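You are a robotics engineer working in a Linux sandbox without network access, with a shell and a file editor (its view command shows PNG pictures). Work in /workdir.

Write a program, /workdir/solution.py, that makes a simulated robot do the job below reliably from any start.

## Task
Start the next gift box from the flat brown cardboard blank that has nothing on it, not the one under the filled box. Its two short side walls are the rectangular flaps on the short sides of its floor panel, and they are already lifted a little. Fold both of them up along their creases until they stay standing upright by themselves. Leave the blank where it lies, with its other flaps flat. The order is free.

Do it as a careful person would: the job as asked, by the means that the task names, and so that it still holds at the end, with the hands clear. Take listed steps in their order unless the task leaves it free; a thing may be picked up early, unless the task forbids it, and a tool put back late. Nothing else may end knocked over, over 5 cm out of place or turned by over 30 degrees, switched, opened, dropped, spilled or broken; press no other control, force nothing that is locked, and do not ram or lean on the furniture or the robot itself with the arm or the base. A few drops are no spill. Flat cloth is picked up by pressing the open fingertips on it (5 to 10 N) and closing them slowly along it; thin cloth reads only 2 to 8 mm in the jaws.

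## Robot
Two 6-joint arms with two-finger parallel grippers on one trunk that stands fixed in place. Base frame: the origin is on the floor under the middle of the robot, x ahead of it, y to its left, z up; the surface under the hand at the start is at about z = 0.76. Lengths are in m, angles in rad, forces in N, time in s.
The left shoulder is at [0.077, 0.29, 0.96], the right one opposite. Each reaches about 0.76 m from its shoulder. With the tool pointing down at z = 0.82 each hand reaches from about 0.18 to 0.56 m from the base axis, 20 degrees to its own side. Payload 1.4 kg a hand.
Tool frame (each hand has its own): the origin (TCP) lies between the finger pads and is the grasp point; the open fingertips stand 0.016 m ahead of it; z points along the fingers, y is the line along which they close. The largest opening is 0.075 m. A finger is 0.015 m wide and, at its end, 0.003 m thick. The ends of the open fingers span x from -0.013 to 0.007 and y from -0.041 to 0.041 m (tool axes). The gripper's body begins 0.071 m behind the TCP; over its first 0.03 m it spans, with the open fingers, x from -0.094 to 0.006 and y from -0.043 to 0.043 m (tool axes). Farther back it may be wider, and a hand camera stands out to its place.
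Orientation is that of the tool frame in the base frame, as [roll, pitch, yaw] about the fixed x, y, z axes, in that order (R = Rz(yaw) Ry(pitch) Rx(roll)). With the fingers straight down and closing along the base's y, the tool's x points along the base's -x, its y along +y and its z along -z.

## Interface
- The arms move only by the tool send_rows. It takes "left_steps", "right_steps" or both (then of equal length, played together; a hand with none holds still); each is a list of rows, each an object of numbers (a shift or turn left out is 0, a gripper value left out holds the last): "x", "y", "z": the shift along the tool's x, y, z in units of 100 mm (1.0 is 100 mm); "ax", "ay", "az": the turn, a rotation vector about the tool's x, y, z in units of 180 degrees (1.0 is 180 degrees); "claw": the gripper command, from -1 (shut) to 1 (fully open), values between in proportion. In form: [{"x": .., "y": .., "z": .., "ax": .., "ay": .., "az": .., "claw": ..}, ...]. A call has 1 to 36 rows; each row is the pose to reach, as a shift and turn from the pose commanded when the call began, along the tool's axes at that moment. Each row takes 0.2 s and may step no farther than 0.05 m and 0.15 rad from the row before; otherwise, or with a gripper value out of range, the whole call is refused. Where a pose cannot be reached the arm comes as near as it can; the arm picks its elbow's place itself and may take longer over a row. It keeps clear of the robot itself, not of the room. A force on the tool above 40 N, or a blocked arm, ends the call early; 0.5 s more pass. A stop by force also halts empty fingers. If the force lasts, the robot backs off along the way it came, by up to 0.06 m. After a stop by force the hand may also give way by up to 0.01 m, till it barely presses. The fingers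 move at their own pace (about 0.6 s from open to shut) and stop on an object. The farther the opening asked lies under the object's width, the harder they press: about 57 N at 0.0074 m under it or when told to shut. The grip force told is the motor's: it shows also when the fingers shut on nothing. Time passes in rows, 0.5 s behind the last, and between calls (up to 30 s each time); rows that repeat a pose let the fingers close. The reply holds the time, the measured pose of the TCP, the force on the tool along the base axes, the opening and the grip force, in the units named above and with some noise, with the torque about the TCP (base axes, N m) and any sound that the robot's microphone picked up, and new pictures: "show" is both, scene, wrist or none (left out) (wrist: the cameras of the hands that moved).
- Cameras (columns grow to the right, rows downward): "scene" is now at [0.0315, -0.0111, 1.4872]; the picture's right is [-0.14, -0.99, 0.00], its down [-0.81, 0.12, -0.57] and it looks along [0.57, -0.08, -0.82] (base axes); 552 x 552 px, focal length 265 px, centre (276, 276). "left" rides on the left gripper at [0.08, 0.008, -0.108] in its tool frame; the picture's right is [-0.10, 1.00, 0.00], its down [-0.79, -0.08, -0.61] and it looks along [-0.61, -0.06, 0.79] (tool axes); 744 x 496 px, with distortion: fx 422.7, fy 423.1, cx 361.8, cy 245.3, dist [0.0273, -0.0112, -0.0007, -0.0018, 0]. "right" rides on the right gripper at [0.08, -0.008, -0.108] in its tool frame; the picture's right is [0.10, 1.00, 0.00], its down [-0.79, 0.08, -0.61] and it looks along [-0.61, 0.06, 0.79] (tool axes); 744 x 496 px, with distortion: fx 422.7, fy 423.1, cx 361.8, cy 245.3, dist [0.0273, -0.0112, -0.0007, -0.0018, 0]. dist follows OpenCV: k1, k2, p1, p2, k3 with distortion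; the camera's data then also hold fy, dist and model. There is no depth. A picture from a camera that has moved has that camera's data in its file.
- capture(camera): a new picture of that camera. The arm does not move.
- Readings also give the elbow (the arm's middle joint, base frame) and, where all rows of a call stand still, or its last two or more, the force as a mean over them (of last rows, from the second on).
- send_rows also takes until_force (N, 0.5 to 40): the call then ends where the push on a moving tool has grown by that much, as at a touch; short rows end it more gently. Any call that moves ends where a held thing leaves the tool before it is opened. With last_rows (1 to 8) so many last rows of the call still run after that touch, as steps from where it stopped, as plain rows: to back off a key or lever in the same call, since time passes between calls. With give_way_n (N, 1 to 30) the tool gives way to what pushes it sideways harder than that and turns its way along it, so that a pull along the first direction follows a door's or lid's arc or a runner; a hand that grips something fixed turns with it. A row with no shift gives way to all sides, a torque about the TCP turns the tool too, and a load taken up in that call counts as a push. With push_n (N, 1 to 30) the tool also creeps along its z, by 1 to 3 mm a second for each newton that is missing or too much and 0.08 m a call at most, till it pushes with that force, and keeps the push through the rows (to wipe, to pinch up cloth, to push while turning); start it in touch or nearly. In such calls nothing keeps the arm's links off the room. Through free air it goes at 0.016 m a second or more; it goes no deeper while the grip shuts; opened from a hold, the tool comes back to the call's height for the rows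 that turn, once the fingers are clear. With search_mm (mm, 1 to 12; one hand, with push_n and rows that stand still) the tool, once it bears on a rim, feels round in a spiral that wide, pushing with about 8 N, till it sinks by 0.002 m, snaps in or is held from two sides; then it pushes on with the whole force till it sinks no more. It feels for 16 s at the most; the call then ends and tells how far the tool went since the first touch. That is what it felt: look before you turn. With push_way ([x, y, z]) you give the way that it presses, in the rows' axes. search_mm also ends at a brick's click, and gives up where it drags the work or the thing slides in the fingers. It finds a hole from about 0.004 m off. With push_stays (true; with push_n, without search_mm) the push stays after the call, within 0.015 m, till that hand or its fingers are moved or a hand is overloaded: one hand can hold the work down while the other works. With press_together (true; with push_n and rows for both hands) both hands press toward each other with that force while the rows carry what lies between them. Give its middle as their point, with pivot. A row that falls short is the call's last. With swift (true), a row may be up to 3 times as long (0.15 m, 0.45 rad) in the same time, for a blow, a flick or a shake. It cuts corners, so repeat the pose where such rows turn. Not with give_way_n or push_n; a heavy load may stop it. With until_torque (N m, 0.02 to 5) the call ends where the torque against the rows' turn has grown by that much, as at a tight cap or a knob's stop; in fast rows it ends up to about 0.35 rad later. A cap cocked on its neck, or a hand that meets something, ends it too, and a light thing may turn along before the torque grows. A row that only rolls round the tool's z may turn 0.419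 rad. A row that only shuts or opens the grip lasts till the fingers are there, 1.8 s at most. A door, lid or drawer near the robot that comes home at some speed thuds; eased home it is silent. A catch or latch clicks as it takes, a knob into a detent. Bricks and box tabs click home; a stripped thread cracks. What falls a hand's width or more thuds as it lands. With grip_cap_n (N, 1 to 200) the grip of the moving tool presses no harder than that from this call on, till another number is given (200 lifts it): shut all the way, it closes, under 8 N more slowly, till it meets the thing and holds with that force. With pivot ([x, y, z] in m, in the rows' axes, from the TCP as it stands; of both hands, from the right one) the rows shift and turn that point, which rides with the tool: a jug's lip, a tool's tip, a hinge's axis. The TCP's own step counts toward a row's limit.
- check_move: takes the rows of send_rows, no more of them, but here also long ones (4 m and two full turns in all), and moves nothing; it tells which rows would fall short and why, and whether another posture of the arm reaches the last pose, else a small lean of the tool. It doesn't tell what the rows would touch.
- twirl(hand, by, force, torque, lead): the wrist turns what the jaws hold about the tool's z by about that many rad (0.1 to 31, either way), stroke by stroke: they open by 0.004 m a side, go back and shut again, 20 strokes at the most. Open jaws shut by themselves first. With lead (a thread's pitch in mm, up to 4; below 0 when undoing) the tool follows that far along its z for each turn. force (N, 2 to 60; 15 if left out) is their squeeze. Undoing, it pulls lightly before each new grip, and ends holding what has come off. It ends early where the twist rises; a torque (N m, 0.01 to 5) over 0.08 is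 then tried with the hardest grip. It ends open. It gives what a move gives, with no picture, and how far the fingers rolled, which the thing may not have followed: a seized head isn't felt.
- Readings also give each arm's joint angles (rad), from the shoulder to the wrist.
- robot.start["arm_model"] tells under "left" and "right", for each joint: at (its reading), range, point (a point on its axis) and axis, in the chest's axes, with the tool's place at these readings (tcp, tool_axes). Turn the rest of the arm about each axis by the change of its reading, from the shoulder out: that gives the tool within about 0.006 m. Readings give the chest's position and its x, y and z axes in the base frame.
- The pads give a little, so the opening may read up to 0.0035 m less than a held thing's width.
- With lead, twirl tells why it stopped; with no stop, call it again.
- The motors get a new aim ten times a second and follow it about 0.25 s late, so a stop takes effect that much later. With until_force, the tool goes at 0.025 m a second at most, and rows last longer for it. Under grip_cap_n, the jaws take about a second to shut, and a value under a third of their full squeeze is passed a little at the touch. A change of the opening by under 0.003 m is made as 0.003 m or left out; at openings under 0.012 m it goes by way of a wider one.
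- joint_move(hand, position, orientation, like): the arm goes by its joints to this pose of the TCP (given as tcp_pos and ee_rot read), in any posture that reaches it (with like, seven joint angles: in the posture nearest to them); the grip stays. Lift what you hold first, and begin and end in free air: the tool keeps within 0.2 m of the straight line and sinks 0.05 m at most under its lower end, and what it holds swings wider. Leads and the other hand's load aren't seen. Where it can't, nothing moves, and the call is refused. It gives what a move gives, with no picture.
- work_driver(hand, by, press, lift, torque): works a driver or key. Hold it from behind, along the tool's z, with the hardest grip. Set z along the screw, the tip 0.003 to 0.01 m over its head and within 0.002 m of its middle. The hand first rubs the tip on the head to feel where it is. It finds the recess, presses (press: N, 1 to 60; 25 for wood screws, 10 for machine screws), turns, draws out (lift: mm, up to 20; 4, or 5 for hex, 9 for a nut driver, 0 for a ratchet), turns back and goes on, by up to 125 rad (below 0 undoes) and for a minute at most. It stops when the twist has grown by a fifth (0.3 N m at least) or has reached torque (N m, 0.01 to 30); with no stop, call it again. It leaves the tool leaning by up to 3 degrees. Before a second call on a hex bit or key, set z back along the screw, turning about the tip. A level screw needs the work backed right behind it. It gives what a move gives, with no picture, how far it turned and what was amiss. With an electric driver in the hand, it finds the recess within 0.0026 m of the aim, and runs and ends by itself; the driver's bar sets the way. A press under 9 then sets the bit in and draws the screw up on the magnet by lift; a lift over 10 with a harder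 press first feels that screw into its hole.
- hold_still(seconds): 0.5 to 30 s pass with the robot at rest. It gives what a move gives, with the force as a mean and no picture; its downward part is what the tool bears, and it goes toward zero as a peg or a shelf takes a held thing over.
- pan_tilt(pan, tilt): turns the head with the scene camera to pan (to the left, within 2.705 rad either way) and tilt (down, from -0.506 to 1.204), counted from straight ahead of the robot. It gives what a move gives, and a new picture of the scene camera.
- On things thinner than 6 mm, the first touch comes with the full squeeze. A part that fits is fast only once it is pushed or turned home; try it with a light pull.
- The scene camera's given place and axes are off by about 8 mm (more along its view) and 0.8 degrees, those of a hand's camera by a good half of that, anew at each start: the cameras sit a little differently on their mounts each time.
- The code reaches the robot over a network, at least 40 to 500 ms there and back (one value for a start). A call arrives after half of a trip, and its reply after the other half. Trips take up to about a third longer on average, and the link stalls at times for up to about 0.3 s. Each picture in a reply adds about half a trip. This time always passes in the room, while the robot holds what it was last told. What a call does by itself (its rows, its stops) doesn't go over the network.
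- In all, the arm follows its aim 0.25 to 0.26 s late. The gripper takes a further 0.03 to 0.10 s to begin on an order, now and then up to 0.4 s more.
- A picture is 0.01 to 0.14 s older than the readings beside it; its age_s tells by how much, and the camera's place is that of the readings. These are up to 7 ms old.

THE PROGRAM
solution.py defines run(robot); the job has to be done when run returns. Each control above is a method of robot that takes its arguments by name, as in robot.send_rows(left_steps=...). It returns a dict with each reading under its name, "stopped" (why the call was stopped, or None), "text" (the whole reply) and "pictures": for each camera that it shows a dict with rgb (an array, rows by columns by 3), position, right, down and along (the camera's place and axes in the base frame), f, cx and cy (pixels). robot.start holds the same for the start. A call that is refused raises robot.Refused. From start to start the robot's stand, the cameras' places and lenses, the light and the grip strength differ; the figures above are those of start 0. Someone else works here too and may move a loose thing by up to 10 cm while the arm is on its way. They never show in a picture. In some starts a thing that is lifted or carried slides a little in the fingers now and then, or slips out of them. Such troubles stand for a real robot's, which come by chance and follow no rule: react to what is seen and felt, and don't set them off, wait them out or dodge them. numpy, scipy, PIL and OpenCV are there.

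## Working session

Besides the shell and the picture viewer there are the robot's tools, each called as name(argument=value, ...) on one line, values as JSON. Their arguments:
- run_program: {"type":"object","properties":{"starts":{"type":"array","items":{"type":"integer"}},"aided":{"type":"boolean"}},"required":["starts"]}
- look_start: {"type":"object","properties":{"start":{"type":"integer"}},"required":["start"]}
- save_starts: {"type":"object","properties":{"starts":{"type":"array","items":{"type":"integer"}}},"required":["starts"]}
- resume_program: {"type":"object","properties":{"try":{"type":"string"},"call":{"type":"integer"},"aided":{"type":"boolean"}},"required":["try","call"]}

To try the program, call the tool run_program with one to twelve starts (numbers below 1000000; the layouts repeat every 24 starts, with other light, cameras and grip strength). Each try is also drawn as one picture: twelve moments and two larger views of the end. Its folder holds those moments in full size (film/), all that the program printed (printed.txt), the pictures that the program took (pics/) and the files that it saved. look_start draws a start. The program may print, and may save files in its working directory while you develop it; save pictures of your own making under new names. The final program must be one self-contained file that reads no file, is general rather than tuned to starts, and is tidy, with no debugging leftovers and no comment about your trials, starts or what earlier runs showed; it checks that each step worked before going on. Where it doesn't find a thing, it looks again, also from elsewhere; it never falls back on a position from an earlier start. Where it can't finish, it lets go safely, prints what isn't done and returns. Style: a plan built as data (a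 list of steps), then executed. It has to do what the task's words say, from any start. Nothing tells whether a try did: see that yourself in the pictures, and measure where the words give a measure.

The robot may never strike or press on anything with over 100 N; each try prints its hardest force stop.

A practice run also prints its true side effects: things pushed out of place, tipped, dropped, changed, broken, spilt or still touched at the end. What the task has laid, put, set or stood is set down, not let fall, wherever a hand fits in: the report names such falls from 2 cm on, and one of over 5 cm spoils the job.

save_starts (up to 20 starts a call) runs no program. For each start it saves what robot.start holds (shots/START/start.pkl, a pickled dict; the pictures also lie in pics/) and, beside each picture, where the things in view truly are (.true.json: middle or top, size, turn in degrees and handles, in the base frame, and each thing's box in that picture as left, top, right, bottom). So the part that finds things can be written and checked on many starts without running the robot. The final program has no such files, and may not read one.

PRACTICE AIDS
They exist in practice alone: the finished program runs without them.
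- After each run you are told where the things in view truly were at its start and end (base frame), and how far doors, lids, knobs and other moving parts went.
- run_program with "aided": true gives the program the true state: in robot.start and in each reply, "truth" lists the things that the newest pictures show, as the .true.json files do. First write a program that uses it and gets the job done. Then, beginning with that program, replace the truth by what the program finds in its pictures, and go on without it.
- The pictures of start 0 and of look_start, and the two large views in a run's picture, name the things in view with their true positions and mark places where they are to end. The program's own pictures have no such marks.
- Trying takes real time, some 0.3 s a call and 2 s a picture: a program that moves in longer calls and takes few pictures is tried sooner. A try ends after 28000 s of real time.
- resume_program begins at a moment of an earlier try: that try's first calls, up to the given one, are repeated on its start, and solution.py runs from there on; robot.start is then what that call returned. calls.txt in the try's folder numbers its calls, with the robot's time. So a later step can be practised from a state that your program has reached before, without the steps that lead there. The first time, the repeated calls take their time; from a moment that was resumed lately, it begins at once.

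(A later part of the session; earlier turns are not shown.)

run_program(starts=[0,22,9,6,3,1], aided=true)

```text
start 0: the program ran to its end; ended at 37 s after 22 calls; force stops 0; side effects: none; picture: runs/016_start0/film.png
truly, at the start (base frame, m): lower blank left wall middle [0.42, 0.061, 0.776], turned to 30.0 degrees (shut 90.0, open 0.0); lower blank right wall middle [0.584, -0.103, 0.776], turned to 30.0 degrees (shut 90.0, open 0.0); lower blank left front tab middle [0.347, -0.011, 0.761], turned to 0.0 degrees (shut 90.0, open 0.0); lower blank left back tab middle [0.487, 0.135, 0.761], turned to 0.0 degrees (shut 90.0, open 0.0); lower blank front wall middle [0.432, -0.091, 0.761], turned to 0.0 degrees (shut 90.0, open 0.0); gift with a red bow middle [0.391, 0.401, 0.859], turned -44.0 degrees; lower blank right front tab middle [0.513, -0.176, 0.761], turned to -0.0 degrees (shut 90.0, open 0.0); maroon gift middle [0.39, 0.403, 0.792], turned -45.0 degrees; flat box blank middle [0.502, -0.021, 0.761], turned -45.0 degrees; lower blank left lid wing middle [0.559, 0.191, 0.761], turned to 0.0 degrees (shut 90.0, open 0.0); lower blank back wall middle [0.572, 0.049, 0.761], turned to 0.0 degrees (shut 90.0, open 0.0); lower blank lid middle [0.642, 0.119, 0.761], turned to -0.0 degrees (shut 90.0, open 0.0); lower blank right back tab middle [0.658, -0.036, 0.761], turned to 0.0 degrees (shut 90.0, open 0.0); lower blank tuck flap middle [0.698, 0.176, 0.761], turned to -0.0 degrees (shut 90.0, open 0.0)
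truly, at the end (base frame, m): lower blank left wall middle [0.42, 0.061, 0.776], turned to 30.0 degrees (shut 90.0, open 0.0); lower blank right wall middle [0.584, -0.103, 0.776], turned to 30.0 degrees (shut 90.0, open 0.0); gift with a red bow middle [0.391, 0.401, 0.859], turned -44.0 degrees; maroon gift middle [0.39, 0.403, 0.792], turned -45.0 degrees; lower blank right front tab middle [0.513, -0.176, 0.761], turned to -0.0 degrees (shut 90.0, open 0.0); lower blank left back tab middle [0.487, 0.135, 0.761], turned to 0.0 degrees (shut 90.0, open 0.0); lower blank front wall middle [0.432, -0.091, 0.761], turned to 0.0 degrees (shut 90.0, open 0.0); gift with a pink bow middle [0.529, 0.536, 0.859], turned -46.0 degrees; lower blank left lid wing middle [0.559, 0.191, 0.761], turned to 0.0 degrees (shut 90.0, open 0.0); lower blank left front tab middle [0.347, -0.011, 0.761], turned to 0.0 degrees (shut 90.0, open 0.0); flat box blank middle [0.502, -0.021, 0.761], turned -45.0 degrees; tape dispenser middle [0.423, 0.657, 0.805], turned -52.0 degrees
truly, parts that move: lower blank left wall turns from 90 (shut) to 0 (open) degrees: 30 at the start, 30 to 30 on the way, 30 at the end; lower blank right wall turns from 90 (shut) to 0 (open) degrees: 30 at the start, 30 to 30 on the way, 30 at the end; lower blank left front tab turns from 90 (shut) to 0 (open) degrees: 0 at the start, 0 to 0 on the way, 0 at the end; lower blank left back tab turns from 90 (shut) to 0 (open) degrees: 0 at the start, 0 to 0 on the way, 0 at the end; lower blank front wall turns from 90 (shut) to 0 (open) degrees: 0 at the start, 0 to 0 on the way, 0 at the end; lower blank right front tab turns from 90 (shut) to 0 (open) degrees: -0 at the start, -0 to -0 on the way, -0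 at the end; lower blank left lid wing turns from 90 (shut) to 0 (open) degrees: 0 at the start, 0 to 0 on the way, 0 at the end; lower blank back wall turns from 90 (shut) to 0 (open) degrees: 0 at the start, 0 to 0 on the way, 0 at the end
left -1 0.0 None
left -0.2 0.03 None
left 0.3 0.049 None
right -1 0.0 None
right -0.2 0.03 None
right 0.3 0.049 None

start 22: the program ran to its end; ended at 37 s after 23 calls; force stops 0; side effects: none; picture: runs/016_start22/film.png
truly, at the start (base frame, m): lower blank left wall middle [0.385, 0.096, 0.776], turned to 30.0 degrees (shut 90.0, open 0.0); lower blank right wall middle [0.548, -0.067, 0.776], turned to 30.0 degrees (shut 90.0, open 0.0); lower blank front wall middle [0.396, -0.056, 0.761], turned to 0.0 degrees (shut 90.0, open 0.0); lower blank right front tab middle [0.477, -0.141, 0.761], turned to -0.0 degrees (shut 90.0, open 0.0); lower blank left back tab middle [0.452, 0.17, 0.761], turned to 0.0 degrees (shut 90.0, open 0.0); lower blank left front tab middle [0.311, 0.025, 0.761], turned to 0.0 degrees (shut 90.0, open 0.0); flat box blank middle [0.467, 0.014, 0.761], turned -45.0 degrees; gift with a red bow middle [0.356, 0.436, 0.859], turned -44.0 degrees; lower blank left lid wing middle [0.524, 0.226, 0.761], turned to 0.0 degrees (shut 90.0, open 0.0); maroon gift middle [0.355, 0.438, 0.792], turned -45.0 degrees; lower blank back wall middle [0.537, 0.085, 0.761], turned to 0.0 degrees (shut 90.0, open 0.0); lower blank right back tab middle [0.623, -0.001, 0.761], turned to 0.0 degrees (shut 90.0, open 0.0); lower blank lid middle [0.607, 0.154, 0.761], turned to -0.0 degrees (shut 90.0, open 0.0); lower blank tuck flap middle [0.663, 0.211, 0.761], turned to -0.0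 degrees (shut 90.0, open 0.0); lower blank right lid wing middle [0.679, 0.071, 0.761], turned to 0.0 degrees (shut 90.0, open 0.0); gift with a pink bow middle [0.494, 0.571, 0.859], turned -46.0 degrees
truly, at the end (base frame, m): lower blank left wall middle [0.385, 0.096, 0.776], turned to 30.0 degrees (shut 90.0, open 0.0); lower blank right wall middle [0.548, -0.067, 0.776], turned to 30.0 degrees (shut 90.0, open 0.0); gift with a red bow middle [0.356, 0.436, 0.859], turned -44.0 degrees; maroon gift middle [0.355, 0.438, 0.792], turned -45.0 degrees; lower blank left back tab middle [0.452, 0.17, 0.761], turned to 0.0 degrees (shut 90.0, open 0.0); lower blank right front tab middle [0.477, -0.141, 0.761], turned to -0.0 degrees (shut 90.0, open 0.0); lower blank left lid wing middle [0.524, 0.226, 0.761], turned to 0.0 degrees (shut 90.0, open 0.0); lower blank front wall middle [0.396, -0.056, 0.761], turned to 0.0 degrees (shut 90.0, open 0.0); gift with a pink bow middle [0.494, 0.571, 0.859], turned -46.0 degrees; lower blank left front tab middle [0.311, 0.025, 0.761], turned to 0.0 degrees (shut 90.0, open 0.0); lower blank back wall middle [0.537, 0.085, 0.761], turned to 0.0 degrees (shut 90.0, open 0.0); flat box blank middle [0.467, 0.014, 0.761], turned -45.0 degrees; lower blank lid middle [0.607, 0.154, 0.761], turned to -0.0 degrees (shut 90.0, open 0.0)
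truly, parts that move: lower blank left wall turns from 90 (shut) to 0 (open) degrees: 30 at the start, 30 to 30 on the way, 30 at the end; lower blank right wall turns from 90 (shut) to 0 (open) degrees: 30 at the start, 30 to 30 on the way, 30 at the end; lower blank front wall turns from 90 (shut) to 0 (open) degrees: 0 at the start, 0 to 0 on the way, 0 at the end; lower blank right front tab turns from 90 (shut) to 0 (open) degrees: -0 at the start, -0 to -0 on the way, -0 at the end; lower blank left back tab turns from 90 (shut) to 0 (open) degrees: 0 at the start, 0 to 0 on the way, 0 at the end; lower blank left front tab turns from 90 (shut) to 0 (open) degrees: 0 at the start, 0 to 0 on the way, 0 at the end; lower blank left lid wing turns from 90 (shut) to 0 (open) degrees: 0 at the start, 0 to 0 on the way, 0 at the end; lower blank back wall turns from 90 (shut) to 0 (open) degrees: 0 at the start, 0 to 0 on the way, 0 at the end
left -1 0.0 None
left -0.2 0.0301 None
left 0.3 0.049 None
right -1 0.0 None
right -0.2 0.0301 None
right 0.3 0.049 None

start 9: the program ran to its end; ended at 38 s after 23 calls; force stops 0; side effects: none; picture: runs/016_start9/film.png
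truly, at the start (base frame, m): lower blank left wall middle [0.35, 0.131, 0.776], turned to 30.0 degrees (shut 90.0, open 0.0); lower blank right wall middle [0.513, -0.032, 0.776], turned to 30.0 degrees (shut 90.0, open 0.0); lower blank left back tab middle [0.417, 0.206, 0.761], turned to 0.0 degrees (shut 90.0, open 0.0); lower blank front wall middle [0.361, -0.021, 0.761], turned to 0.0 degrees (shut 90.0, open 0.0); lower blank left front tab middle [0.276, 0.06, 0.761], turned to 0.0 degrees (shut 90.0, open 0.0); flat box blank middle [0.431, 0.05, 0.761], turned -45.0 degrees; lower blank back wall middle [0.502, 0.12, 0.761], turned to 0.0 degrees (shut 90.0, open 0.0); lower blank left lid wing middle [0.488, 0.262, 0.761], turned to 0.0 degrees (shut 90.0, open 0.0); lower blank right front tab middle [0.442, -0.106, 0.761], turned to -0.0 degrees (shut 90.0, open 0.0); lower blank lid middle [0.571, 0.19, 0.761], turned to -0.0 degrees (shut 90.0, open 0.0); lower blank right back tab middle [0.588, 0.035, 0.761], turned to 0.0 degrees (shut 90.0, open 0.0); gift with a red bow middle [0.32, 0.472, 0.859], turned -44.0 degrees; lower blank tuck flap middle [0.628, 0.246, 0.761], turned to -0.0 degrees (shut 90.0, open 0.0); lower blank right lid wing middle [0.643, 0.107, 0.761], turned to 0.0 degrees (shut 90.0, open 0.0); maroon gift middle [0.319, 0.474, 0.792], turned -45.0 degrees
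truly, at the end (base frame, m): lower blank left wall middle [0.35, 0.131, 0.776], turned to 30.0 degrees (shut 90.0, open 0.0); lower blank right wall middle [0.513, -0.032, 0.776], turned to 30.0 degrees (shut 90.0, open 0.0); gift with a red bow middle [0.32, 0.472, 0.859], turned -44.0 degrees; maroon gift middle [0.319, 0.474, 0.792], turned -45.0 degrees; lower blank left back tab middle [0.417, 0.206, 0.761], turned to 0.0 degrees (shut 90.0, open 0.0); lower blank left lid wing middle [0.488, 0.262, 0.761], turned to 0.0 degrees (shut 90.0, open 0.0); lower blank right front tab middle [0.442, -0.106, 0.761], turned to -0.0 degrees (shut 90.0, open 0.0); lower blank left front tab middle [0.276, 0.06, 0.761], turned to 0.0 degrees (shut 90.0, open 0.0); lower blank back wall middle [0.502, 0.12, 0.761], turned to 0.0 degrees (shut 90.0, open 0.0); gift with a pink bow middle [0.458, 0.607, 0.859], turned -46.0 degrees; flat box blank middle [0.431, 0.05, 0.761], turned -45.0 degrees; lower blank front wall middle [0.361, -0.021, 0.761], turned to 0.0 degrees (shut 90.0, open 0.0); lower blank lid middle [0.571, 0.19, 0.761], turned to -0.0 degrees (shut 90.0, open 0.0); lower blank tuck flap middle [0.628, 0.246, 0.761], turned to -0.0 degrees (shut 90.0, open 0.0)
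truly, parts that move: lower blank left wall turns from 90 (shut) to 0 (open) degrees: 30 at the start, 30 to 30 on the way, 30 at the end; lower blank right wall turns from 90 (shut) to 0 (open) degrees: 30 at the start, 30 to 30 on the way, 30 at the end; lower blank left back tab turns from 90 (shut) to 0 (open) degrees: 0 at the start, 0 to 0 on the way, 0 at the end; lower blank front wall turns from 90 (shut) to 0 (open) degrees: 0 at the start, 0 to 0 on the way, 0 at the end; lower blank left front tab turns from 90 (shut) to 0 (open) degrees: 0 at the start, 0 to 0 on the way, 0 at the end; lower blank back wall turns from 90 (shut) to 0 (open) degrees: 0 at the start, 0 to 0 on the way, 0 at the end; lower blank left lid wing turns from 90 (shut) to 0 (open) degrees: 0 at the start, 0 to 0 on the way, 0 at the end; lower blank right front tab turns from 90 (shut) to 0 (open) degrees: -0 at the start, -0 to -0 on the way, -0 at the end
left -1 0.0 None
left -0.2 0.03 None
left 0.3 0.049 None
right -1 0.0 None
right -0.2 0.03 None
right 0.3 0.049 None

start 6: the program ran to its end; ended at 47 s after 23 calls; force stops 0; side effects: none; picture: runs/016_start6/film.png
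truly, at the start (base frame, m): lower blank left wall middle [0.42, 0.061, 0.776], turned to 30.0 degrees (shut 90.0, open 0.0); lower blank right wall middle [0.584, -0.103, 0.776], turned to 30.0 degrees (shut 90.0, open 0.0); lower blank left back tab middle [0.487, 0.135, 0.761], turned to 0.0 degrees (shut 90.0, open 0.0); gift with a red bow middle [0.391, 0.401, 0.859], turned -44.0 degrees; lower blank left front tab middle [0.347, -0.011, 0.761], turned to 0.0 degrees (shut 90.0, open 0.0); lower blank front wall middle [0.432, -0.091, 0.761], turned to 0.0 degrees (shut 90.0, open 0.0); lower blank left lid wing middle [0.559, 0.191, 0.761], turned to 0.0 degrees (shut 90.0, open 0.0); maroon gift middle [0.39, 0.403, 0.792], turned -45.0 degrees; flat box blank middle [0.502, -0.021, 0.761], turned -45.0 degrees; lower blank back wall middle [0.572, 0.049, 0.761], turned to 0.0 degrees (shut 90.0, open 0.0); lower blank right front tab middle [0.513, -0.176, 0.761], turned to -0.0 degrees (shut 90.0, open 0.0); lower blank lid middle [0.642, 0.119, 0.761], turned to -0.0 degrees (shut 90.0, open 0.0); lower blank tuck flap middle [0.698, 0.176, 0.761], turned to -0.0 degrees (shut 90.0, open 0.0); lower blank right back tab middle [0.658, -0.036, 0.761], turned to 0.0 degrees (shut 90.0, open 0.0); lower blank right lid wing middle [0.714, 0.036, 0.761], turned to 0.0 degrees (shut 90.0, open 0.0); gift with a pink knot middle [0.527, 0.537, 0.792], turned -44.0 degrees
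truly, at the end (base frame, m): lower blank left wall middle [0.42, 0.061, 0.776], turned to 30.0 degrees (shut 90.0, open 0.0); lower blank right wall middle [0.584, -0.103, 0.776], turned to 30.0 degrees (shut 90.0, open 0.0); gift with a red bow middle [0.391, 0.401, 0.859], turned -44.0 degrees; maroon gift middle [0.39, 0.403, 0.792], turned -45.0 degrees; lower blank right front tab middle [0.513, -0.176, 0.761], turned to -0.0 degrees (shut 90.0, open 0.0); lower blank front wall middle [0.432, -0.091, 0.761], turned to 0.0 degrees (shut 90.0, open 0.0); lower blank left back tab middle [0.487, 0.135, 0.761], turned to 0.0 degrees (shut 90.0, open 0.0); gift with a pink bow middle [0.529, 0.536, 0.859], turned -46.0 degrees; lower blank left lid wing middle [0.559, 0.191, 0.761], turned to 0.0 degrees (shut 90.0, open 0.0); lower blank left front tab middle [0.347, -0.011, 0.761], turned to 0.0 degrees (shut 90.0, open 0.0); flat box blank middle [0.502, -0.021, 0.761], turned -45.0 degrees; tape dispenser middle [0.423, 0.657, 0.805], turned -52.0 degrees
truly, parts that move: lower blank left wall turns from 90 (shut) to 0 (open) degrees: 30 at the start, 30 to 30 on the way, 30 at the end; lower blank right wall turns from 90 (shut) to 0 (open) degrees: 30 at the start, 30 to 30 on the way, 30 at the end; lower blank left back tab turns from 90 (shut) to 0 (open) degrees: 0 at the start, 0 to 0 on the way, 0 at the end; lower blank left front tab turns from 90 (shut) to 0 (open) degrees: 0 at the start, 0 to 0 on the way, 0 at the end; lower blank front wall turns from 90 (shut) to 0 (open) degrees: 0 at the start, 0 to 0 on the way, 0 at the end; lower blank left lid wing turns from 90 (shut) to 0 (open) degrees: 0 at the start, 0 to 0 on the way, 0 at the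 end; lower blank back wall turns from 90 (shut) to 0 (open) degrees: 0 at the start, 0 to 0 on the way, 0 at the end; lower blank right front tab turns from 90 (shut) to 0 (open) degrees: -0 at the start, -0 to -0 on the way, -0 at the end
left -1 0.0 None
left -0.2 0.03 None
left 0.3 0.049 None
right -1 0.0 None
right -0.2 0.03 None
right 0.3 0.049 None

start 3: the program ran to its end; ended at 37 s after 22 calls; force stops 0; side effects: none; picture: runs/016_start3/film.png
truly, at the start (base frame, m): lower blank left wall middle [0.42, 0.061, 0.776], turned to 30.0 degrees (shut 90.0, open 0.0); lower blank right wall middle [0.584, -0.103, 0.776], turned to 30.0 degrees (shut 90.0, open 0.0); gift with a red bow middle [0.391, 0.401, 0.859], turned -44.0 degrees; piece of tape middle [0.379, 0.623, 0.836], turned -52.0 degrees; maroon gift middle [0.39, 0.403, 0.792], turned -45.0 degrees; gift with a pink bow middle [0.529, 0.536, 0.859], turned -46.0 degrees; tape dispenser middle [0.423, 0.657, 0.805], turned -52.0 degrees; tape roll middle [0.453, 0.68, 0.838], turned to -0.0 degrees (shut 0.0, open 360.0); gift with a pink knot middle [0.527, 0.537, 0.792], turned -44.0 degrees; upper blank right wall middle [0.275, 0.715, 0.761], turned to 0.0 degrees (shut 90.0, open 0.0); stray paper strip middle [0.418, 0.745, 0.76], its own corners [[0.433, 0.775, 0.76], [0.399, 0.717, 0.76], [0.403, 0.715, 0.76], [0.438, 0.773, 0.76]], 100% lying open; lower blank front wall middle [0.432, -0.091, 0.761], turned to 0.0 degrees (shut 90.0, open 0.0); lower blank left front tab middle [0.347, -0.011, 0.761], turned to 0.0 degrees (shut 90.0, open 0.0); upper blank right back tab middle [0.347, 0.784, 0.761], turned to 0.0 degrees (shut 90.0, open 0.0);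 handful of shredded paper middle [0.254, 0.806, 0.8], turned -45.0 degrees; handful of shredded paper middle [0.536, 0.741, 0.78], turned -47.0 degrees
truly, at the end (base frame, m): lower blank left wall middle [0.42, 0.061, 0.776], turned to 30.0 degrees (shut 90.0, open 0.0); lower blank right wall middle [0.584, -0.103, 0.776], turned to 30.0 degrees (shut 90.0, open 0.0); gift with a red bow middle [0.391, 0.401, 0.859], turned -44.0 degrees; maroon gift middle [0.39, 0.403, 0.792], turned -45.0 degrees; lower blank right front tab middle [0.513, -0.176, 0.761], turned to -0.0 degrees (shut 90.0, open 0.0); lower blank front wall middle [0.432, -0.091, 0.761], turned to 0.0 degrees (shut 90.0, open 0.0); lower blank left back tab middle [0.487, 0.135, 0.761], turned to 0.0 degrees (shut 90.0, open 0.0); gift with a pink bow middle [0.529, 0.536, 0.859], turned -46.0 degrees; lower blank left lid wing middle [0.559, 0.191, 0.761], turned to 0.0 degrees (shut 90.0, open 0.0); lower blank left front tab middle [0.347, -0.011, 0.761], turned to 0.0 degrees (shut 90.0, open 0.0); flat box blank middle [0.502, -0.021, 0.761], turned -45.0 degrees; tape dispenser middle [0.423, 0.657, 0.805], turned -52.0 degrees
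truly, parts that move: lower blank left wall turns from 90 (shut) to 0 (open) degrees: 30 at the start, 30 to 30 on the way, 30 at the end; lower blank right wall turns from 90 (shut) to 0 (open) degrees: 30 at the start, 30 to 30 on the way, 30 at the end; tape roll turns from 0 (shut) to 360 (open) degrees: -0 at the start, -0 to -0 on the way, -0 at the end; upper blank right wall turns from 90 (shut) to 0 (open) degrees: 0 at the start, 0 to 0 on the way, 0 at the end; lower blank front wall turns from 90 (shut) to 0 (open) degrees: 0 at the start, 0 to 0 on the way, 0 at the end; lower blank left front tab turns from 90 (shut) to 0 (open) degrees: 0 at the start, 0 to 0 on the way, 0 at the end; upper blank right back tab turns from 90 (shut) to 0 (open) degrees: 0 at the start, 0 to 0 on the way, 0 at the end; lower blank right front tab turns from 90 (shut) to 0 (open) degrees: -0 at the start, -0 to -0 on the way, -0 at the end
left -1 0.0 None
left -0.2 0.03 None
left 0.3 0.049 None
right -1 0.0 None
right -0.2 0.03 None
right 0.3 0.049 None

start 1: the program ran to its end; ended at 41 s after 23 calls; force stops 0; side effects: none; picture: runs/016_start1/film.png
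truly, at the start (base frame, m): lower blank left wall middle [0.35, 0.131, 0.776], turned to 30.0 degrees (shut 90.0, open 0.0); lower blank right wall middle [0.513, -0.032, 0.776], turned to 30.0 degrees (shut 90.0, open 0.0); lower blank front wall middle [0.361, -0.021, 0.761], turned to 0.0 degrees (shut 90.0, open 0.0); lower blank left back tab middle [0.417, 0.206, 0.761], turned to 0.0 degrees (shut 90.0, open 0.0); lower blank right front tab middle [0.442, -0.106, 0.761], turned to -0.0 degrees (shut 90.0, open 0.0); lower blank left front tab middle [0.276, 0.06, 0.761], turned to 0.0 degrees (shut 90.0, open 0.0); flat box blank middle [0.431, 0.05, 0.761], turned -45.0 degrees; lower blank left lid wing middle [0.488, 0.262, 0.761], turned to 0.0 degrees (shut 90.0, open 0.0); lower blank back wall middle [0.502, 0.12, 0.761], turned to 0.0 degrees (shut 90.0, open 0.0); gift with a red bow middle [0.32, 0.472, 0.859], turned -44.0 degrees; lower blank lid middle [0.571, 0.19, 0.761], turned to -0.0 degrees (shut 90.0, open 0.0); maroon gift middle [0.319, 0.474, 0.792], turned -45.0 degrees; lower blank right back tab middle [0.588, 0.035, 0.761], turned to 0.0 degrees (shut 90.0, open 0.0); lower blank tuck flap middle [0.628, 0.246, 0.761], turned to -0.0 degrees (shut 90.0, open 0.0); lower blank right lid wing middle [0.643, 0.107, 0.761], turned to 0.0 degrees (shut 90.0, open 0.0); gift with a pink bow middle [0.458, 0.607, 0.859], turned -46.0 degrees
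truly, at the end (base frame, m): lower blank left wall middle [0.35, 0.131, 0.776], turned to 30.0 degrees (shut 90.0, open 0.0); lower blank right wall middle [0.513, -0.032, 0.776], turned to 30.0 degrees (shut 90.0, open 0.0); gift with a red bow middle [0.32, 0.472, 0.859], turned -44.0 degrees; maroon gift middle [0.319, 0.474, 0.792], turned -45.0 degrees; lower blank left back tab middle [0.417, 0.206, 0.761], turned to 0.0 degrees (shut 90.0, open 0.0); lower blank left lid wing middle [0.488, 0.262, 0.761], turned to 0.0 degrees (shut 90.0, open 0.0); lower blank right front tab middle [0.442, -0.106, 0.761], turned to -0.0 degrees (shut 90.0, open 0.0); lower blank left front tab middle [0.276, 0.06, 0.761], turned to 0.0 degrees (shut 90.0, open 0.0); lower blank back wall middle [0.502, 0.12, 0.761], turned to 0.0 degrees (shut 90.0, open 0.0); lower blank front wall middle [0.361, -0.021, 0.761], turned to 0.0 degrees (shut 90.0, open 0.0); gift with a pink bow middle [0.458, 0.607, 0.859], turned -46.0 degrees; flat box blank middle [0.431, 0.05, 0.761], turned -45.0 degrees; lower blank lid middle [0.571, 0.19, 0.761], turned to -0.0 degrees (shut 90.0, open 0.0); lower blank tuck flap middle [0.628, 0.246, 0.761], turned to -0.0 degrees (shut 90.0, open 0.0)
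truly, parts that move: lower blank left wall turns from 90 (shut) to 0 (open) degrees: 30 at the start, 30 to 30 on the way, 30 at the end; lower blank right wall turns from 90 (shut) to 0 (open) degrees: 30 at the start, 30 to 30 on the way, 30 at the end; lower blank front wall turns from 90 (shut) to 0 (open) degrees: 0 at the start, 0 to 0 on the way, 0 at the end; lower blank left back tab turns from 90 (shut) to 0 (open) degrees: 0 at the start, 0 to 0 on the way, 0 at the end; lower blank right front tab turns from 90 (shut) to 0 (open) degrees: -0 at the start, -0 to -0 on the way, -0 at the end; lower blank left front tab turns from 90 (shut) to 0 (open) degrees: 0 at the start, 0 to 0 on the way, 0 at the end; lower blank left lid wing turns from 90 (shut) to 0 (open) degrees: 0 at the start, 0 to 0 on the way, 0 at the end; lower blank back wall turns from 90 (shut) to 0 (open) degrees: 0 at the start, 0 to 0 on the way, 0 at the end
left -1 0.0 None
left -0.2 0.0301 None
left 0.3 0.049 None
right -1 0.0 None
right -0.2 0.0301 None
right 0.3 0.049 None
```

```bash
cd /workdir; ls; ls dev; ls runs | tail -20; wc -l dev/main.py dev/main_v4.py dev/tail.py
```

```text
dev
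pics
runs
shots
solution.py
start0
ba.py
col.py
contact.py
e1.py
e2.py
e3.py
fits.pkl
hand.py
kin.py
lib0.py
main.py
main_v1.py
main_v2.py
main_v3.py
main_v4.py
main_v5.py
reach.py
rect.py
rect2.py
sheet.py
sheet0.png
sheet1.png
sheet2.png
sheet3.png
show.py
sol_v2.py
t.py
tail.py
tips.py
tr.py
tr2.py
v.png
v2.png
vis.py
vt.py
012_start22
012_start3
012_start6
012_start9
013_start22
013_start6
013_start9
014_start22
014_start3
014_start6
014_start9
015_start0
015_start22
015_start9
016_start0
016_start1
016_start22
016_start3
016_start6
016_start9
  783 dev/main.py
  777 dev/main_v4.py
   52 dev/tail.py
 1612 total
```

```bash
cd /workdir; sed -n 1,420p dev/main.py
```

```text
"""Folds the two short side walls of the bare gift-box blank upright.

The head camera finds the blank by its die-cut outline. For each wall, a hand's
camera then fits a model of the blank to its pictures, which tells where the
fingertip is and how far the wall has turned. The shut fingers sweep the wall up
along its arc and finish with small, measured pushes.
"""
from dataclasses import dataclass
from itertools import product

import cv2
import numpy as np
from numpy.linalg import inv, norm
from scipy.spatial.transform import Rotation

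PLAN = [
    ("park_hands",),
    ("find_blank",),
    ("stand_up", "right"),
    ("stand_up", "left"),
    ("check_walls",),
]
RECOVERY = [("park_hands",), ("find_blank",)]   # comes before a failed step is tried again
RETRIES = 5

UP = np.array([0.0, 0.0, 1.0])
TABLE_Z = 0.761
UPRIGHT = np.pi / 2
AIM_TOLERANCE = np.radians(1.5)      # pushing ends this near to upright
UPRIGHT_TOLERANCE = np.radians(5)    # a free wall this near to upright is done
PUSH_STEP = np.radians(10)
RISE_END = np.radians(62)            # from here on, the finger pushes level

# The blank in its own frame: origin in the middle of the floor panel, x along the
# floor's long sides, y toward the lid, z up. Wall angles count from lying flat.
HINGE_X = 0.089
HINGE_Z = -0.0009
WALL_HEIGHT = 0.0607
WALL_HALF_WIDTH = 0.0667
WALL_SIGN = {"left": -1, "right": 1}
HALF_OUTLINE_MM = [
    (0, -121.5), (6.5, -124), (9, -130.5), (148.5, -129.3), (148.5, -90.3), (138.2, -84.6),
    (124.2, -90.4), (118.6, -72), (89, -70.2), (89, 70), (119, 70.2), (122.8, 79), (134, 71.3),
    (152.7, 71), (152.7, 129), (84, 129), (107.5, 162.7), (119.2, 165.3), (118.4, 150),
    (124, 146.8), (137, 151.5), (141.2, 158), (141.2, 206.4), (84.5, 262.5), (83, 267),
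    (82, 283.8), (74.7, 289.6), (0, 289.8)]
HALF_CREASES_MM = [
    ((0, -68.4), (89, -68.4)), ((0, 68.3), (89, 68.3)), ((0, 130.3), (85, 130.3)),
    ((0, 265.3), (83, 265.3)), ((88.8, -130), (88.8, -72)), ((89, -67), (89, 67)),
    ((88.8, 71), (88.8, 129)), ((85, 132), (85, 263))]

# The shut hand in the tool frame; its sections are (z, least x, most x, half y).
HAND_SECTIONS_MM = [(16, -8, 7, 3), (-8, -25, 7, 6), (-25, -44, 7, 12), (-47, -80, 7, 23),
                    (-55, -94, 7, 24), (-56, -94, 7, 46), (-75, -94, 7, 46)]
HAND = np.array([[(x, y, z) for x in (least, most) for y in (-half, half)]
                 for z, least, most, half in HAND_SECTIONS_MM]) / 1000
TIP = np.array([0.006, 0.0, 0.016])

HOVER_HEIGHT = 0.11     # the fingertip's height over the table before and after a push
SURVEY_HEIGHT = 0.17
PARK_HEIGHT = 0.26
BELOW_EDGE = 0.018      # the fingertip's depth below the wall's free edge
LEAST_BELOW_EDGE = 0.011
LEAST_HEIGHT = 0.008
STAND_OFF = 0.022       # the finger's distance from the wall while it goes down
CLOSING_GAPS = (0.018, 0.011, 0.003)
SAG = 0.003             # about what the hand sinks when its joints turn back

# The straighter the elbow, the farther the hand may lie from where it is read.
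GOOD_BEND = 1.1
LEAST_BEND = 0.8
ELBOW_RANGE = (0.2, 2.85)   # folded farther, the hand comes near the trunk


class Setback(Exception):
    """A step did not work out; it may be tried again after a new look."""


# ------------------------------------------------------------------ geometry

def unit(vector):
    return np.asarray(vector, float) / norm(vector)


def turn(rotation_vector):
    return cv2.Rodrigues(np.asarray(rotation_vector, float))[0]


def turn_vector(matrix):
    return Rotation.from_matrix(matrix).as_rotvec()


def pose(rotation, position):
    matrix = np.eye(4)
    matrix[:3, :3], matrix[:3, 3] = rotation, position
    return matrix


def apply(matrix, points):
    return np.asarray(points) @ matrix[:3, :3].T + matrix[:3, 3]


def shifted(matrix, shift):
    return pose(matrix[:3, :3], matrix[:3, 3] + shift)


def distance_between(a, b):
    """How far two poses lie apart, as a length and an angle."""
    return norm(a[:3, 3] - b[:3, 3]), norm(turn_vector(a[:3, :3].T @ b[:3, :3]))


def tool_axes(pointing, heading):
    """Tool axes with the fingers along `pointing` and the camera facing along `heading`."""
    z = unit(pointing)
    x = unit(z * (heading @ z) - heading)
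    return np.column_stack([x, np.cross(z, x), z])


def tool_with_tip_at(axes, tip):
    return pose(axes, tip - axes @ TIP)


# ------------------------------------------------------------ the blank's model

def on_table(points_mm):
    points = np.array(points_mm, float) / 1000
    return np.concatenate([points, np.zeros(points.shape[:-1] + (1,))], axis=-1)


def spread(segments, spacing):
    """Points along the segments, away from their ends, and the direction at each."""
    points, directions = [], []
    for a, b in segments:
        for share in np.linspace(0, 1, int(norm(b - a) / spacing) + 1)[1:-1]:
            points.append(a + (b - a) * share)
            directions.append(unit(b - a))
    return np.array(points), np.array(directions)


OUTLINE = on_table(HALF_OUTLINE_MM + [(-x, y) for x, y in HALF_OUTLINE_MM[-2:0:-1]])
CREASES = np.concatenate([on_table(HALF_CREASES_MM), on_table(HALF_CREASES_MM) * [-1, 1, 1]])
WALL_CORNERS = np.array([[0, -1, 0], [1, -1, 0], [1, 1, 0], [0, 1, 0]]) * [WALL_HEIGHT, WALL_HALF_WIDTH, 0]
RIM_MARKS = spread(zip(OUTLINE, np.roll(OUTLINE, -1, axis=0)), 0.004)
CREASE_MARKS = spread(CREASES, 0.004)
WALL_MARKS = spread(zip(WALL_CORNERS, WALL_CORNERS[1:]), 0.003)
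IS_CREASE = np.repeat([False, True, False], [len(RIM_MARKS[0]), len(CREASE_MARKS[0]), 2 * len(WALL_MARKS[0])])


def wall_frame(wall, angle):
    """A wall in the blank's frame: x from its crease to its free edge, z out of its brown face."""
    sign, c, s = WALL_SIGN[wall], np.cos(angle), np.sin(angle)
    return pose([[sign * c, 0, -sign * s], [0, 1, 0], [s, 0, c]], [sign * HINGE_X, 0, HINGE_Z])


def marks(angles):
    """Points on all edges and creases of the blank, and the line's direction at each."""
    groups = [RIM_MARKS, CREASE_MARKS]
    for wall in WALL_SIGN:
        frame = wall_frame(wall, angles[wall])
        groups.append((apply(frame, WALL_MARKS[0]), WALL_MARKS[1] @ frame[:3, :3].T))
    return tuple(np.concatenate(column) for column in zip(*groups))


def behind_wall(points, eye, frame):
    a, b = apply(inv(frame), points), apply(inv(frame), eye)
    crosses = (a[:, 2] * b[2] < 0) & (np.abs(a[:, 2]) > 1e-5)
    hit = a + (b - a) * (a[:, 2] / np.where(crosses, a[:, 2] - b[2], 1))[:, None]
    return crosses & (hit[:, 0] > 0) & (hit[:, 0] < WALL_HEIGHT) & (np.abs(hit[:, 1]) < WALL_HALF_WIDTH)


# -------------------------------------------------------------------- vision

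def ramp(value, zero, one):
    return np.clip((value - zero) / (one - zero), 0, 1)


def sample(image, pixels):
    pixels = pixels.astype(np.float32)
    return cv2.remap(image, pixels[..., 0], pixels[..., 1], cv2.INTER_LINEAR)


def card_map(rgb):
    """Per pixel, 1 where it has the colour of the card's brown face and 0 elsewhere."""
    red, green, blue = np.log(rgb + 20).transpose(2, 0, 1)
    brown = ramp(red - blue, 0.03, 0.2) * ramp(red - green, 0.42, 0.28)
    sure = rgb[..., 1][(brown > 0.9) & (green - blue > 0.14) & (rgb[..., 1] > 60)]
    level = np.median(sure) if sure.size else 255
    return (brown * ramp(rgb[..., 1], 0.35 * level, 0.55 * level)).astype(np.float32)


def camera_pose(picture):
    axes = np.column_stack([picture["right"], picture["down"], picture["along"]])
    return pose(Rotation.from_matrix(axes).as_matrix(), picture["position"])


class View:
    """An undistorted picture: where it shows card, how bright it is, and where it tells anything."""

    def __init__(self, picture):
        self.camera = camera_pose(picture)
        self.lens = np.array([[picture["f"], 0, picture["cx"]],
                              [0, picture.get("fy", picture["f"]), picture["cy"]], [0, 0, 1.0]])
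        distortion = np.array(picture.get("dist", np.zeros(5)), float)
        rgb = cv2.undistort(np.array(picture["rgb"], np.float32), self.lens, distortion)
        rgb = cv2.GaussianBlur(rgb, (0, 0), 1.0)
        self.card = card_map(rgb)
        self.shade = np.log(rgb[..., 1] + 20)
        inside = cv2.undistort(np.ones_like(self.card), self.lens, distortion) > 0.99
        self.known = cv2.erode(inside.astype(np.float32), np.ones((5, 5)))

    def project(self, camera, points):
        local = apply(inv(camera), points)
        return local[..., :2] / np.maximum(local[..., 2:], 1e-3) * np.diag(self.lens)[:2] + self.lens[:2, 2]

    def mask_hand(self, mount, margin):
        """Marks as unknown what the camera's own hand may hide."""
        free = np.ones(self.card.shape, np.uint8)
        for piece in zip(HAND, HAND[1:]):
            pixels = self.project(mount, np.concatenate(piece))
            cv2.fillConvexPoly(free, cv2.convexHull(pixels.astype(np.int32)), 0)
        self.known[(cv2.distanceTransform(free, cv2.DIST_L2, 3) < margin) & (self.card < 0.5)] = 0

    def fill(self, canvas, camera, corners, value):
        """Draws a flat polygon, cut off where it passes behind the camera."""
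        depth = apply(inv(camera), corners)[:, 2] - 0.01
        kept = []
        for a, b, depth_a, depth_b in zip(corners, np.roll(corners, -1, axis=0), depth, np.roll(depth, -1)):
            if depth_a > 0:
                kept.append(a)
            if depth_a * depth_b < 0:
                kept.append(a + (b - a) * depth_a / (depth_a - depth_b))
        if len(kept) > 2:
            pixels = self.project(camera, np.array(kept))
            cv2.fillPoly(canvas, [np.round(pixels * 8).astype(np.int32)], value, shift=3)

    def render(self, camera, angles):
        """The card map that the blank would give; the walls' outer faces are not brown."""
        canvas = np.zeros(self.card.shape, np.float32)
        self.fill(canvas, camera, OUTLINE, 1)
        for wall in sorted(angles, key=lambda name: WALL_SIGN[name] * camera[0, 3]):
            frame = wall_frame(wall, angles[wall])
            brown_face = apply(inv(frame), camera[:3, 3])[2] > 0
            self.fill(canvas, camera, apply(frame, WALL_CORNERS), int(brown_face))
        return canvas


def search_table(view, camera, middle, span, yaws):
    """The blank's pose on the table at which its outline best covers the card in view."""
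    cell, radius = 0.005, 0.33
    steps = np.arange(-span - radius, span + radius + cell / 2, cell)
    x, y = np.meshgrid(middle[0] + steps, middle[1] + steps)
    ground = np.dstack([x, y, np.full_like(x, TABLE_Z)])
    evidence = sample((2 * view.card - 1) * view.known, view.project(camera, ground))
    size = 2 * round(radius / cell) + 1
    wall_places = [apply(wall_frame(wall, 0), WALL_CORNERS * [1.5, 1, 1]) for wall in WALL_SIGN]
    best_score, best = -np.inf, None
    for yaw in yaws:
        axes = turn(UP * yaw)
        outline, *walls = (np.round((corners @ axes.T)[:, :2] / cell + size // 2).astype(np.int32)
                           for corners in [OUTLINE, *wall_places])
        body = cv2.fillPoly(np.zeros((size, size), np.float32), [outline], 1)
        template = cv2.fillPoly(3 * body - 2 * cv2.dilate(body, np.ones((9, 9))), walls, 0)
        _, score, _, (column, row) = cv2.minMaxLoc(cv2.matchTemplate(evidence, template, cv2.TM_CCORR))
        if score > best_score:
            best_score, best = score, pose(axes, ground[row + size // 2, column + size // 2])
    return best


def match_edges(view, camera, angles, reach):
    """Seeks each visible mark's edge or crease within `reach` pixels across it.

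    Gives the marks' numbers, their normals, the pixels found and whether each was found.
    """
    half = 4
    window = np.arange(-half, half + 1)
    points, directions = marks(angles)
    pixels = view.project(camera, points)
    along = view.project(camera, points + 1e-4 * directions) - pixels
    normals = along[:, ::-1] * [1, -1] / np.maximum(norm(along, axis=1), 1e-9)[:, None]

    across = pixels[:, None] + normals[:, None] * window[:, None]
    drawn = sample(view.render(camera, angles), across)
    before, after = drawn[:, :half - 1].mean(axis=1), drawn[:, half + 2:].mean(axis=1)
    visible = np.where(IS_CREASE, np.minimum(before, after), np.abs(before - after)) > 0.9
    visible &= (sample(view.known, across).min(axis=1) > 0.99) & (apply(inv(camera), points)[:, 2] > 0.03)
    for wall, angle in angles.items():
        visible &= ~behind_wall(points, camera[:3, 3], wall_frame(wall, angle))
    chosen = np.flatnonzero(visible)
    if not chosen.size:
        return chosen, normals[chosen], pixels[chosen], visible[chosen]
    normals = np.where((before < after)[:, None], -normals, normals)[chosen]
    pixels, crease = pixels[chosen], IS_CREASE[chosen]

    shifts = np.arange(-reach, reach + 1)
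    line = pixels[:, None] + normals[:, None] * np.arange(-reach - half, reach + half + 1)[:, None]
    card, shade, known = (np.lib.stride_tricks.sliding_window_view(sample(image, line), len(window), axis=1)
                          for image in (view.card, view.shade, view.known))
    fall = card[..., :half].mean(axis=2) - card[..., half + 1:].mean(axis=2)
    darkness = np.maximum(np.minimum(shade[..., :1], shade[..., -1:]) - shade, 0)
    dip = np.tanh(darkness[..., half] / 0.08) * np.minimum(card[..., 0], card[..., -1])
    strength = np.where(crease[:, None], dip, fall) * (known.min(axis=2) > 0.99)
    best = np.argmax(strength * (1 - 0.3 * np.abs(shifts) / (reach + half)), axis=1)
    at = np.arange(len(chosen)), best
    fine = np.where(crease, darkness[at] @ window / (darkness[at].sum(axis=1) + 1e-9),
                    card[at].sum(axis=1) - half - 0.5)
    return chosen, normals, pixels + normals * (shifts[best] + fine)[:, None], strength[at] > 0.45


@dataclass
class Fit:
    """The model laid over a view: the camera's pose in the blank's frame, and the wall angles."""
    camera: np.ndarray
    angles: dict
    doubts: dict    # each angle's standard deviation
    hits: int       # marks that lie on an edge or crease
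    share: float    # the share of the visible edges' marks that do

    @property
    def sound(self):
        return self.hits >= 100 and self.share >= 0.78

    def measured(self, walls):
        """The angles of those walls that the view shows well enough."""
        return {wall: self.angles[wall] for wall in walls if self.doubts[wall] < np.radians(4)}


def fit_edges(view, camera, angles, slack, reaches):
    """Draws the model onto the view's edges; `slack` tells how far off the camera's pose may be."""
    slack = np.r_[slack, 0.2, 0.2]

    def state(x):
        return (pose(turn(x[3:6]) @ camera[:3, :3], camera[:3, 3] + x[:3]),
                {wall: angles[wall] + change for wall, change in zip(WALL_SIGN, x[6:])})

    def misfit(x):
        moved_camera, moved_angles = state(x)
        return ((view.project(moved_camera, marks(moved_angles)[0][chosen]) - found) * normals).sum(axis=1)

    x = np.zeros(8)
    for reach in reaches:
        chosen, normals, found, good = match_edges(view, *state(x), reach)
        scale = max(reach / 4, 0.8)
        for _ in range(3):
            error = misfit(x)
            slope = np.column_stack([(misfit(x + 1e-5 * axis) - error) / 1e-5 for axis in np.eye(8)])
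            weight = good / (1 + (error / scale) ** 2) ** 2 / (10 * scale ** 2)
            covariance = inv(slope.T @ (slope * weight[:, None]) + np.diag(slack ** -2))
            x = x - covariance @ (slope.T @ (weight * error) + x / slack ** 2)
    hit, edge = good & (np.abs(misfit(x)) < 2), ~IS_CREASE[chosen]
    doubts = dict(zip(WALL_SIGN, np.sqrt(np.diag(covariance)[6:])))
    return Fit(*state(x), doubts, hit.sum(), hit[edge].sum() / max(edge.sum(), 1))


def scan_angles(view, camera, angles, walls):
    """For each of the walls, the angle at which its picture agrees best with the view."""
    evidence = (2 * view.card - 1) * view.known
    angles = dict(angles)
    for wall in walls:
        trials = np.radians(np.arange(0, 121, 3))
        scores = np.array([np.vdot(evidence, view.render(camera, {**angles, wall: trial})) for trial in trials])
        angles[wall] = trials[np.argmax(scores - 100 * np.abs(trials - angles[wall]))]
    return angles


def fit_model(view, camera, angles, walls, slack, reach):
    """Fits the model from a rough camera pose, with the given walls' angles sought anew."""
    reaches = [r for r in (reach, reach, 30, 20, 12, 8, 4, 3) if r <= reach]
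    swing = 1.5 * reach / view.lens[0, 0]
    fits = []
    for right, down in [(0, 0), (0, 1), (0, -1), (1, 0), (-1, 0), (1, 1), (1, -1), (-1, 1), (-1, -1)]:
        swung = camera @ pose(turn([-down * swing, right * swing, 0]), np.zeros(3))
        for start in (angles, scan_angles(view, swung, angles, walls)):
            rough = fit_edges(view, swung, start, slack, reaches)
            start = scan_angles(view, rough.camera, start, walls)
            fits.append(fit_edges(view, rough.camera, start, slack, [12, 8, 4, 3]))
        best = max(fits, key=lambda fit: fit.hits * fit.share)
        if best.sound:
            break
    return best


def mount_from_fingertip(view, mount):
    """The camera's pose on the hand, corrected by where the shut fingertip shows against the card."""
    half = 45
    column, row = np.round(view.project(mount, TIP)).astype(int)
    patch = view.card[row - half:row + half, column - half:column + half]
    dark = cv2.morphologyEx((patch < 0.5).astype(np.uint8), cv2.MORPH_OPEN, np.ones((5, 5)))
    labels = cv2.connectedComponents(dark)[1]
    finger = labels == np.bincount(labels[-1], weights=dark[-1]).argmax()
    rows, columns = np.nonzero(finger & (dark > 0))
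    if not rows.size or rows.min() < 3 or not 5 <= (rows == rows.min() + 6).sum() <= 24:
        return None
    seen = [columns[rows < rows.min() + 4].mean() + column - half, rows.min() - 0.5 + row - half, 1]
    expected = apply(inv(mount), TIP)
    ray = unit(inv(view.lens) @ seen)
    return shifted(mount, mount[:3, :3] @ (expected - ray * norm(expected)))


# ---------------------------------------------------------------------- arms

class Arm:
    """One arm: its kinematics, its moves with the fingers shut, and its camera."""

    JOINTS = [0, 1, 3, 4, 5, 6]
    ELBOW = 2

    def __init__(self, robot, side):
        self.robot, self.side = robot, side
        model = robot.start["arm_model"][side]
        chest = pose(Rotation.from_matrix(np.transpose(robot.start["chest axes"])).as_matrix(),
                     robot.start["chest position"])
        self.model_joints = np.array(model["at"])[self.JOINTS]
        self.limits = np.array(model["range"])[self.JOINTS].T
        self.limits[:, self.ELBOW] = ELBOW_RANGE
        self.points = apply(chest, model["point"])[self.JOINTS]
        self.axes = np.array([chest[:3, :3] @ unit(model["axis"][joint]) for joint in self.JOINTS])
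        self.model_tool = chest @ pose(Rotation.from_matrix(np.transpose(model["tool_axes"])).as_matrix(),
                                       model["tcp"])
        self.read(robot.start)
        self.aim = self.tool    # the pose last commanded, from which rows count
```

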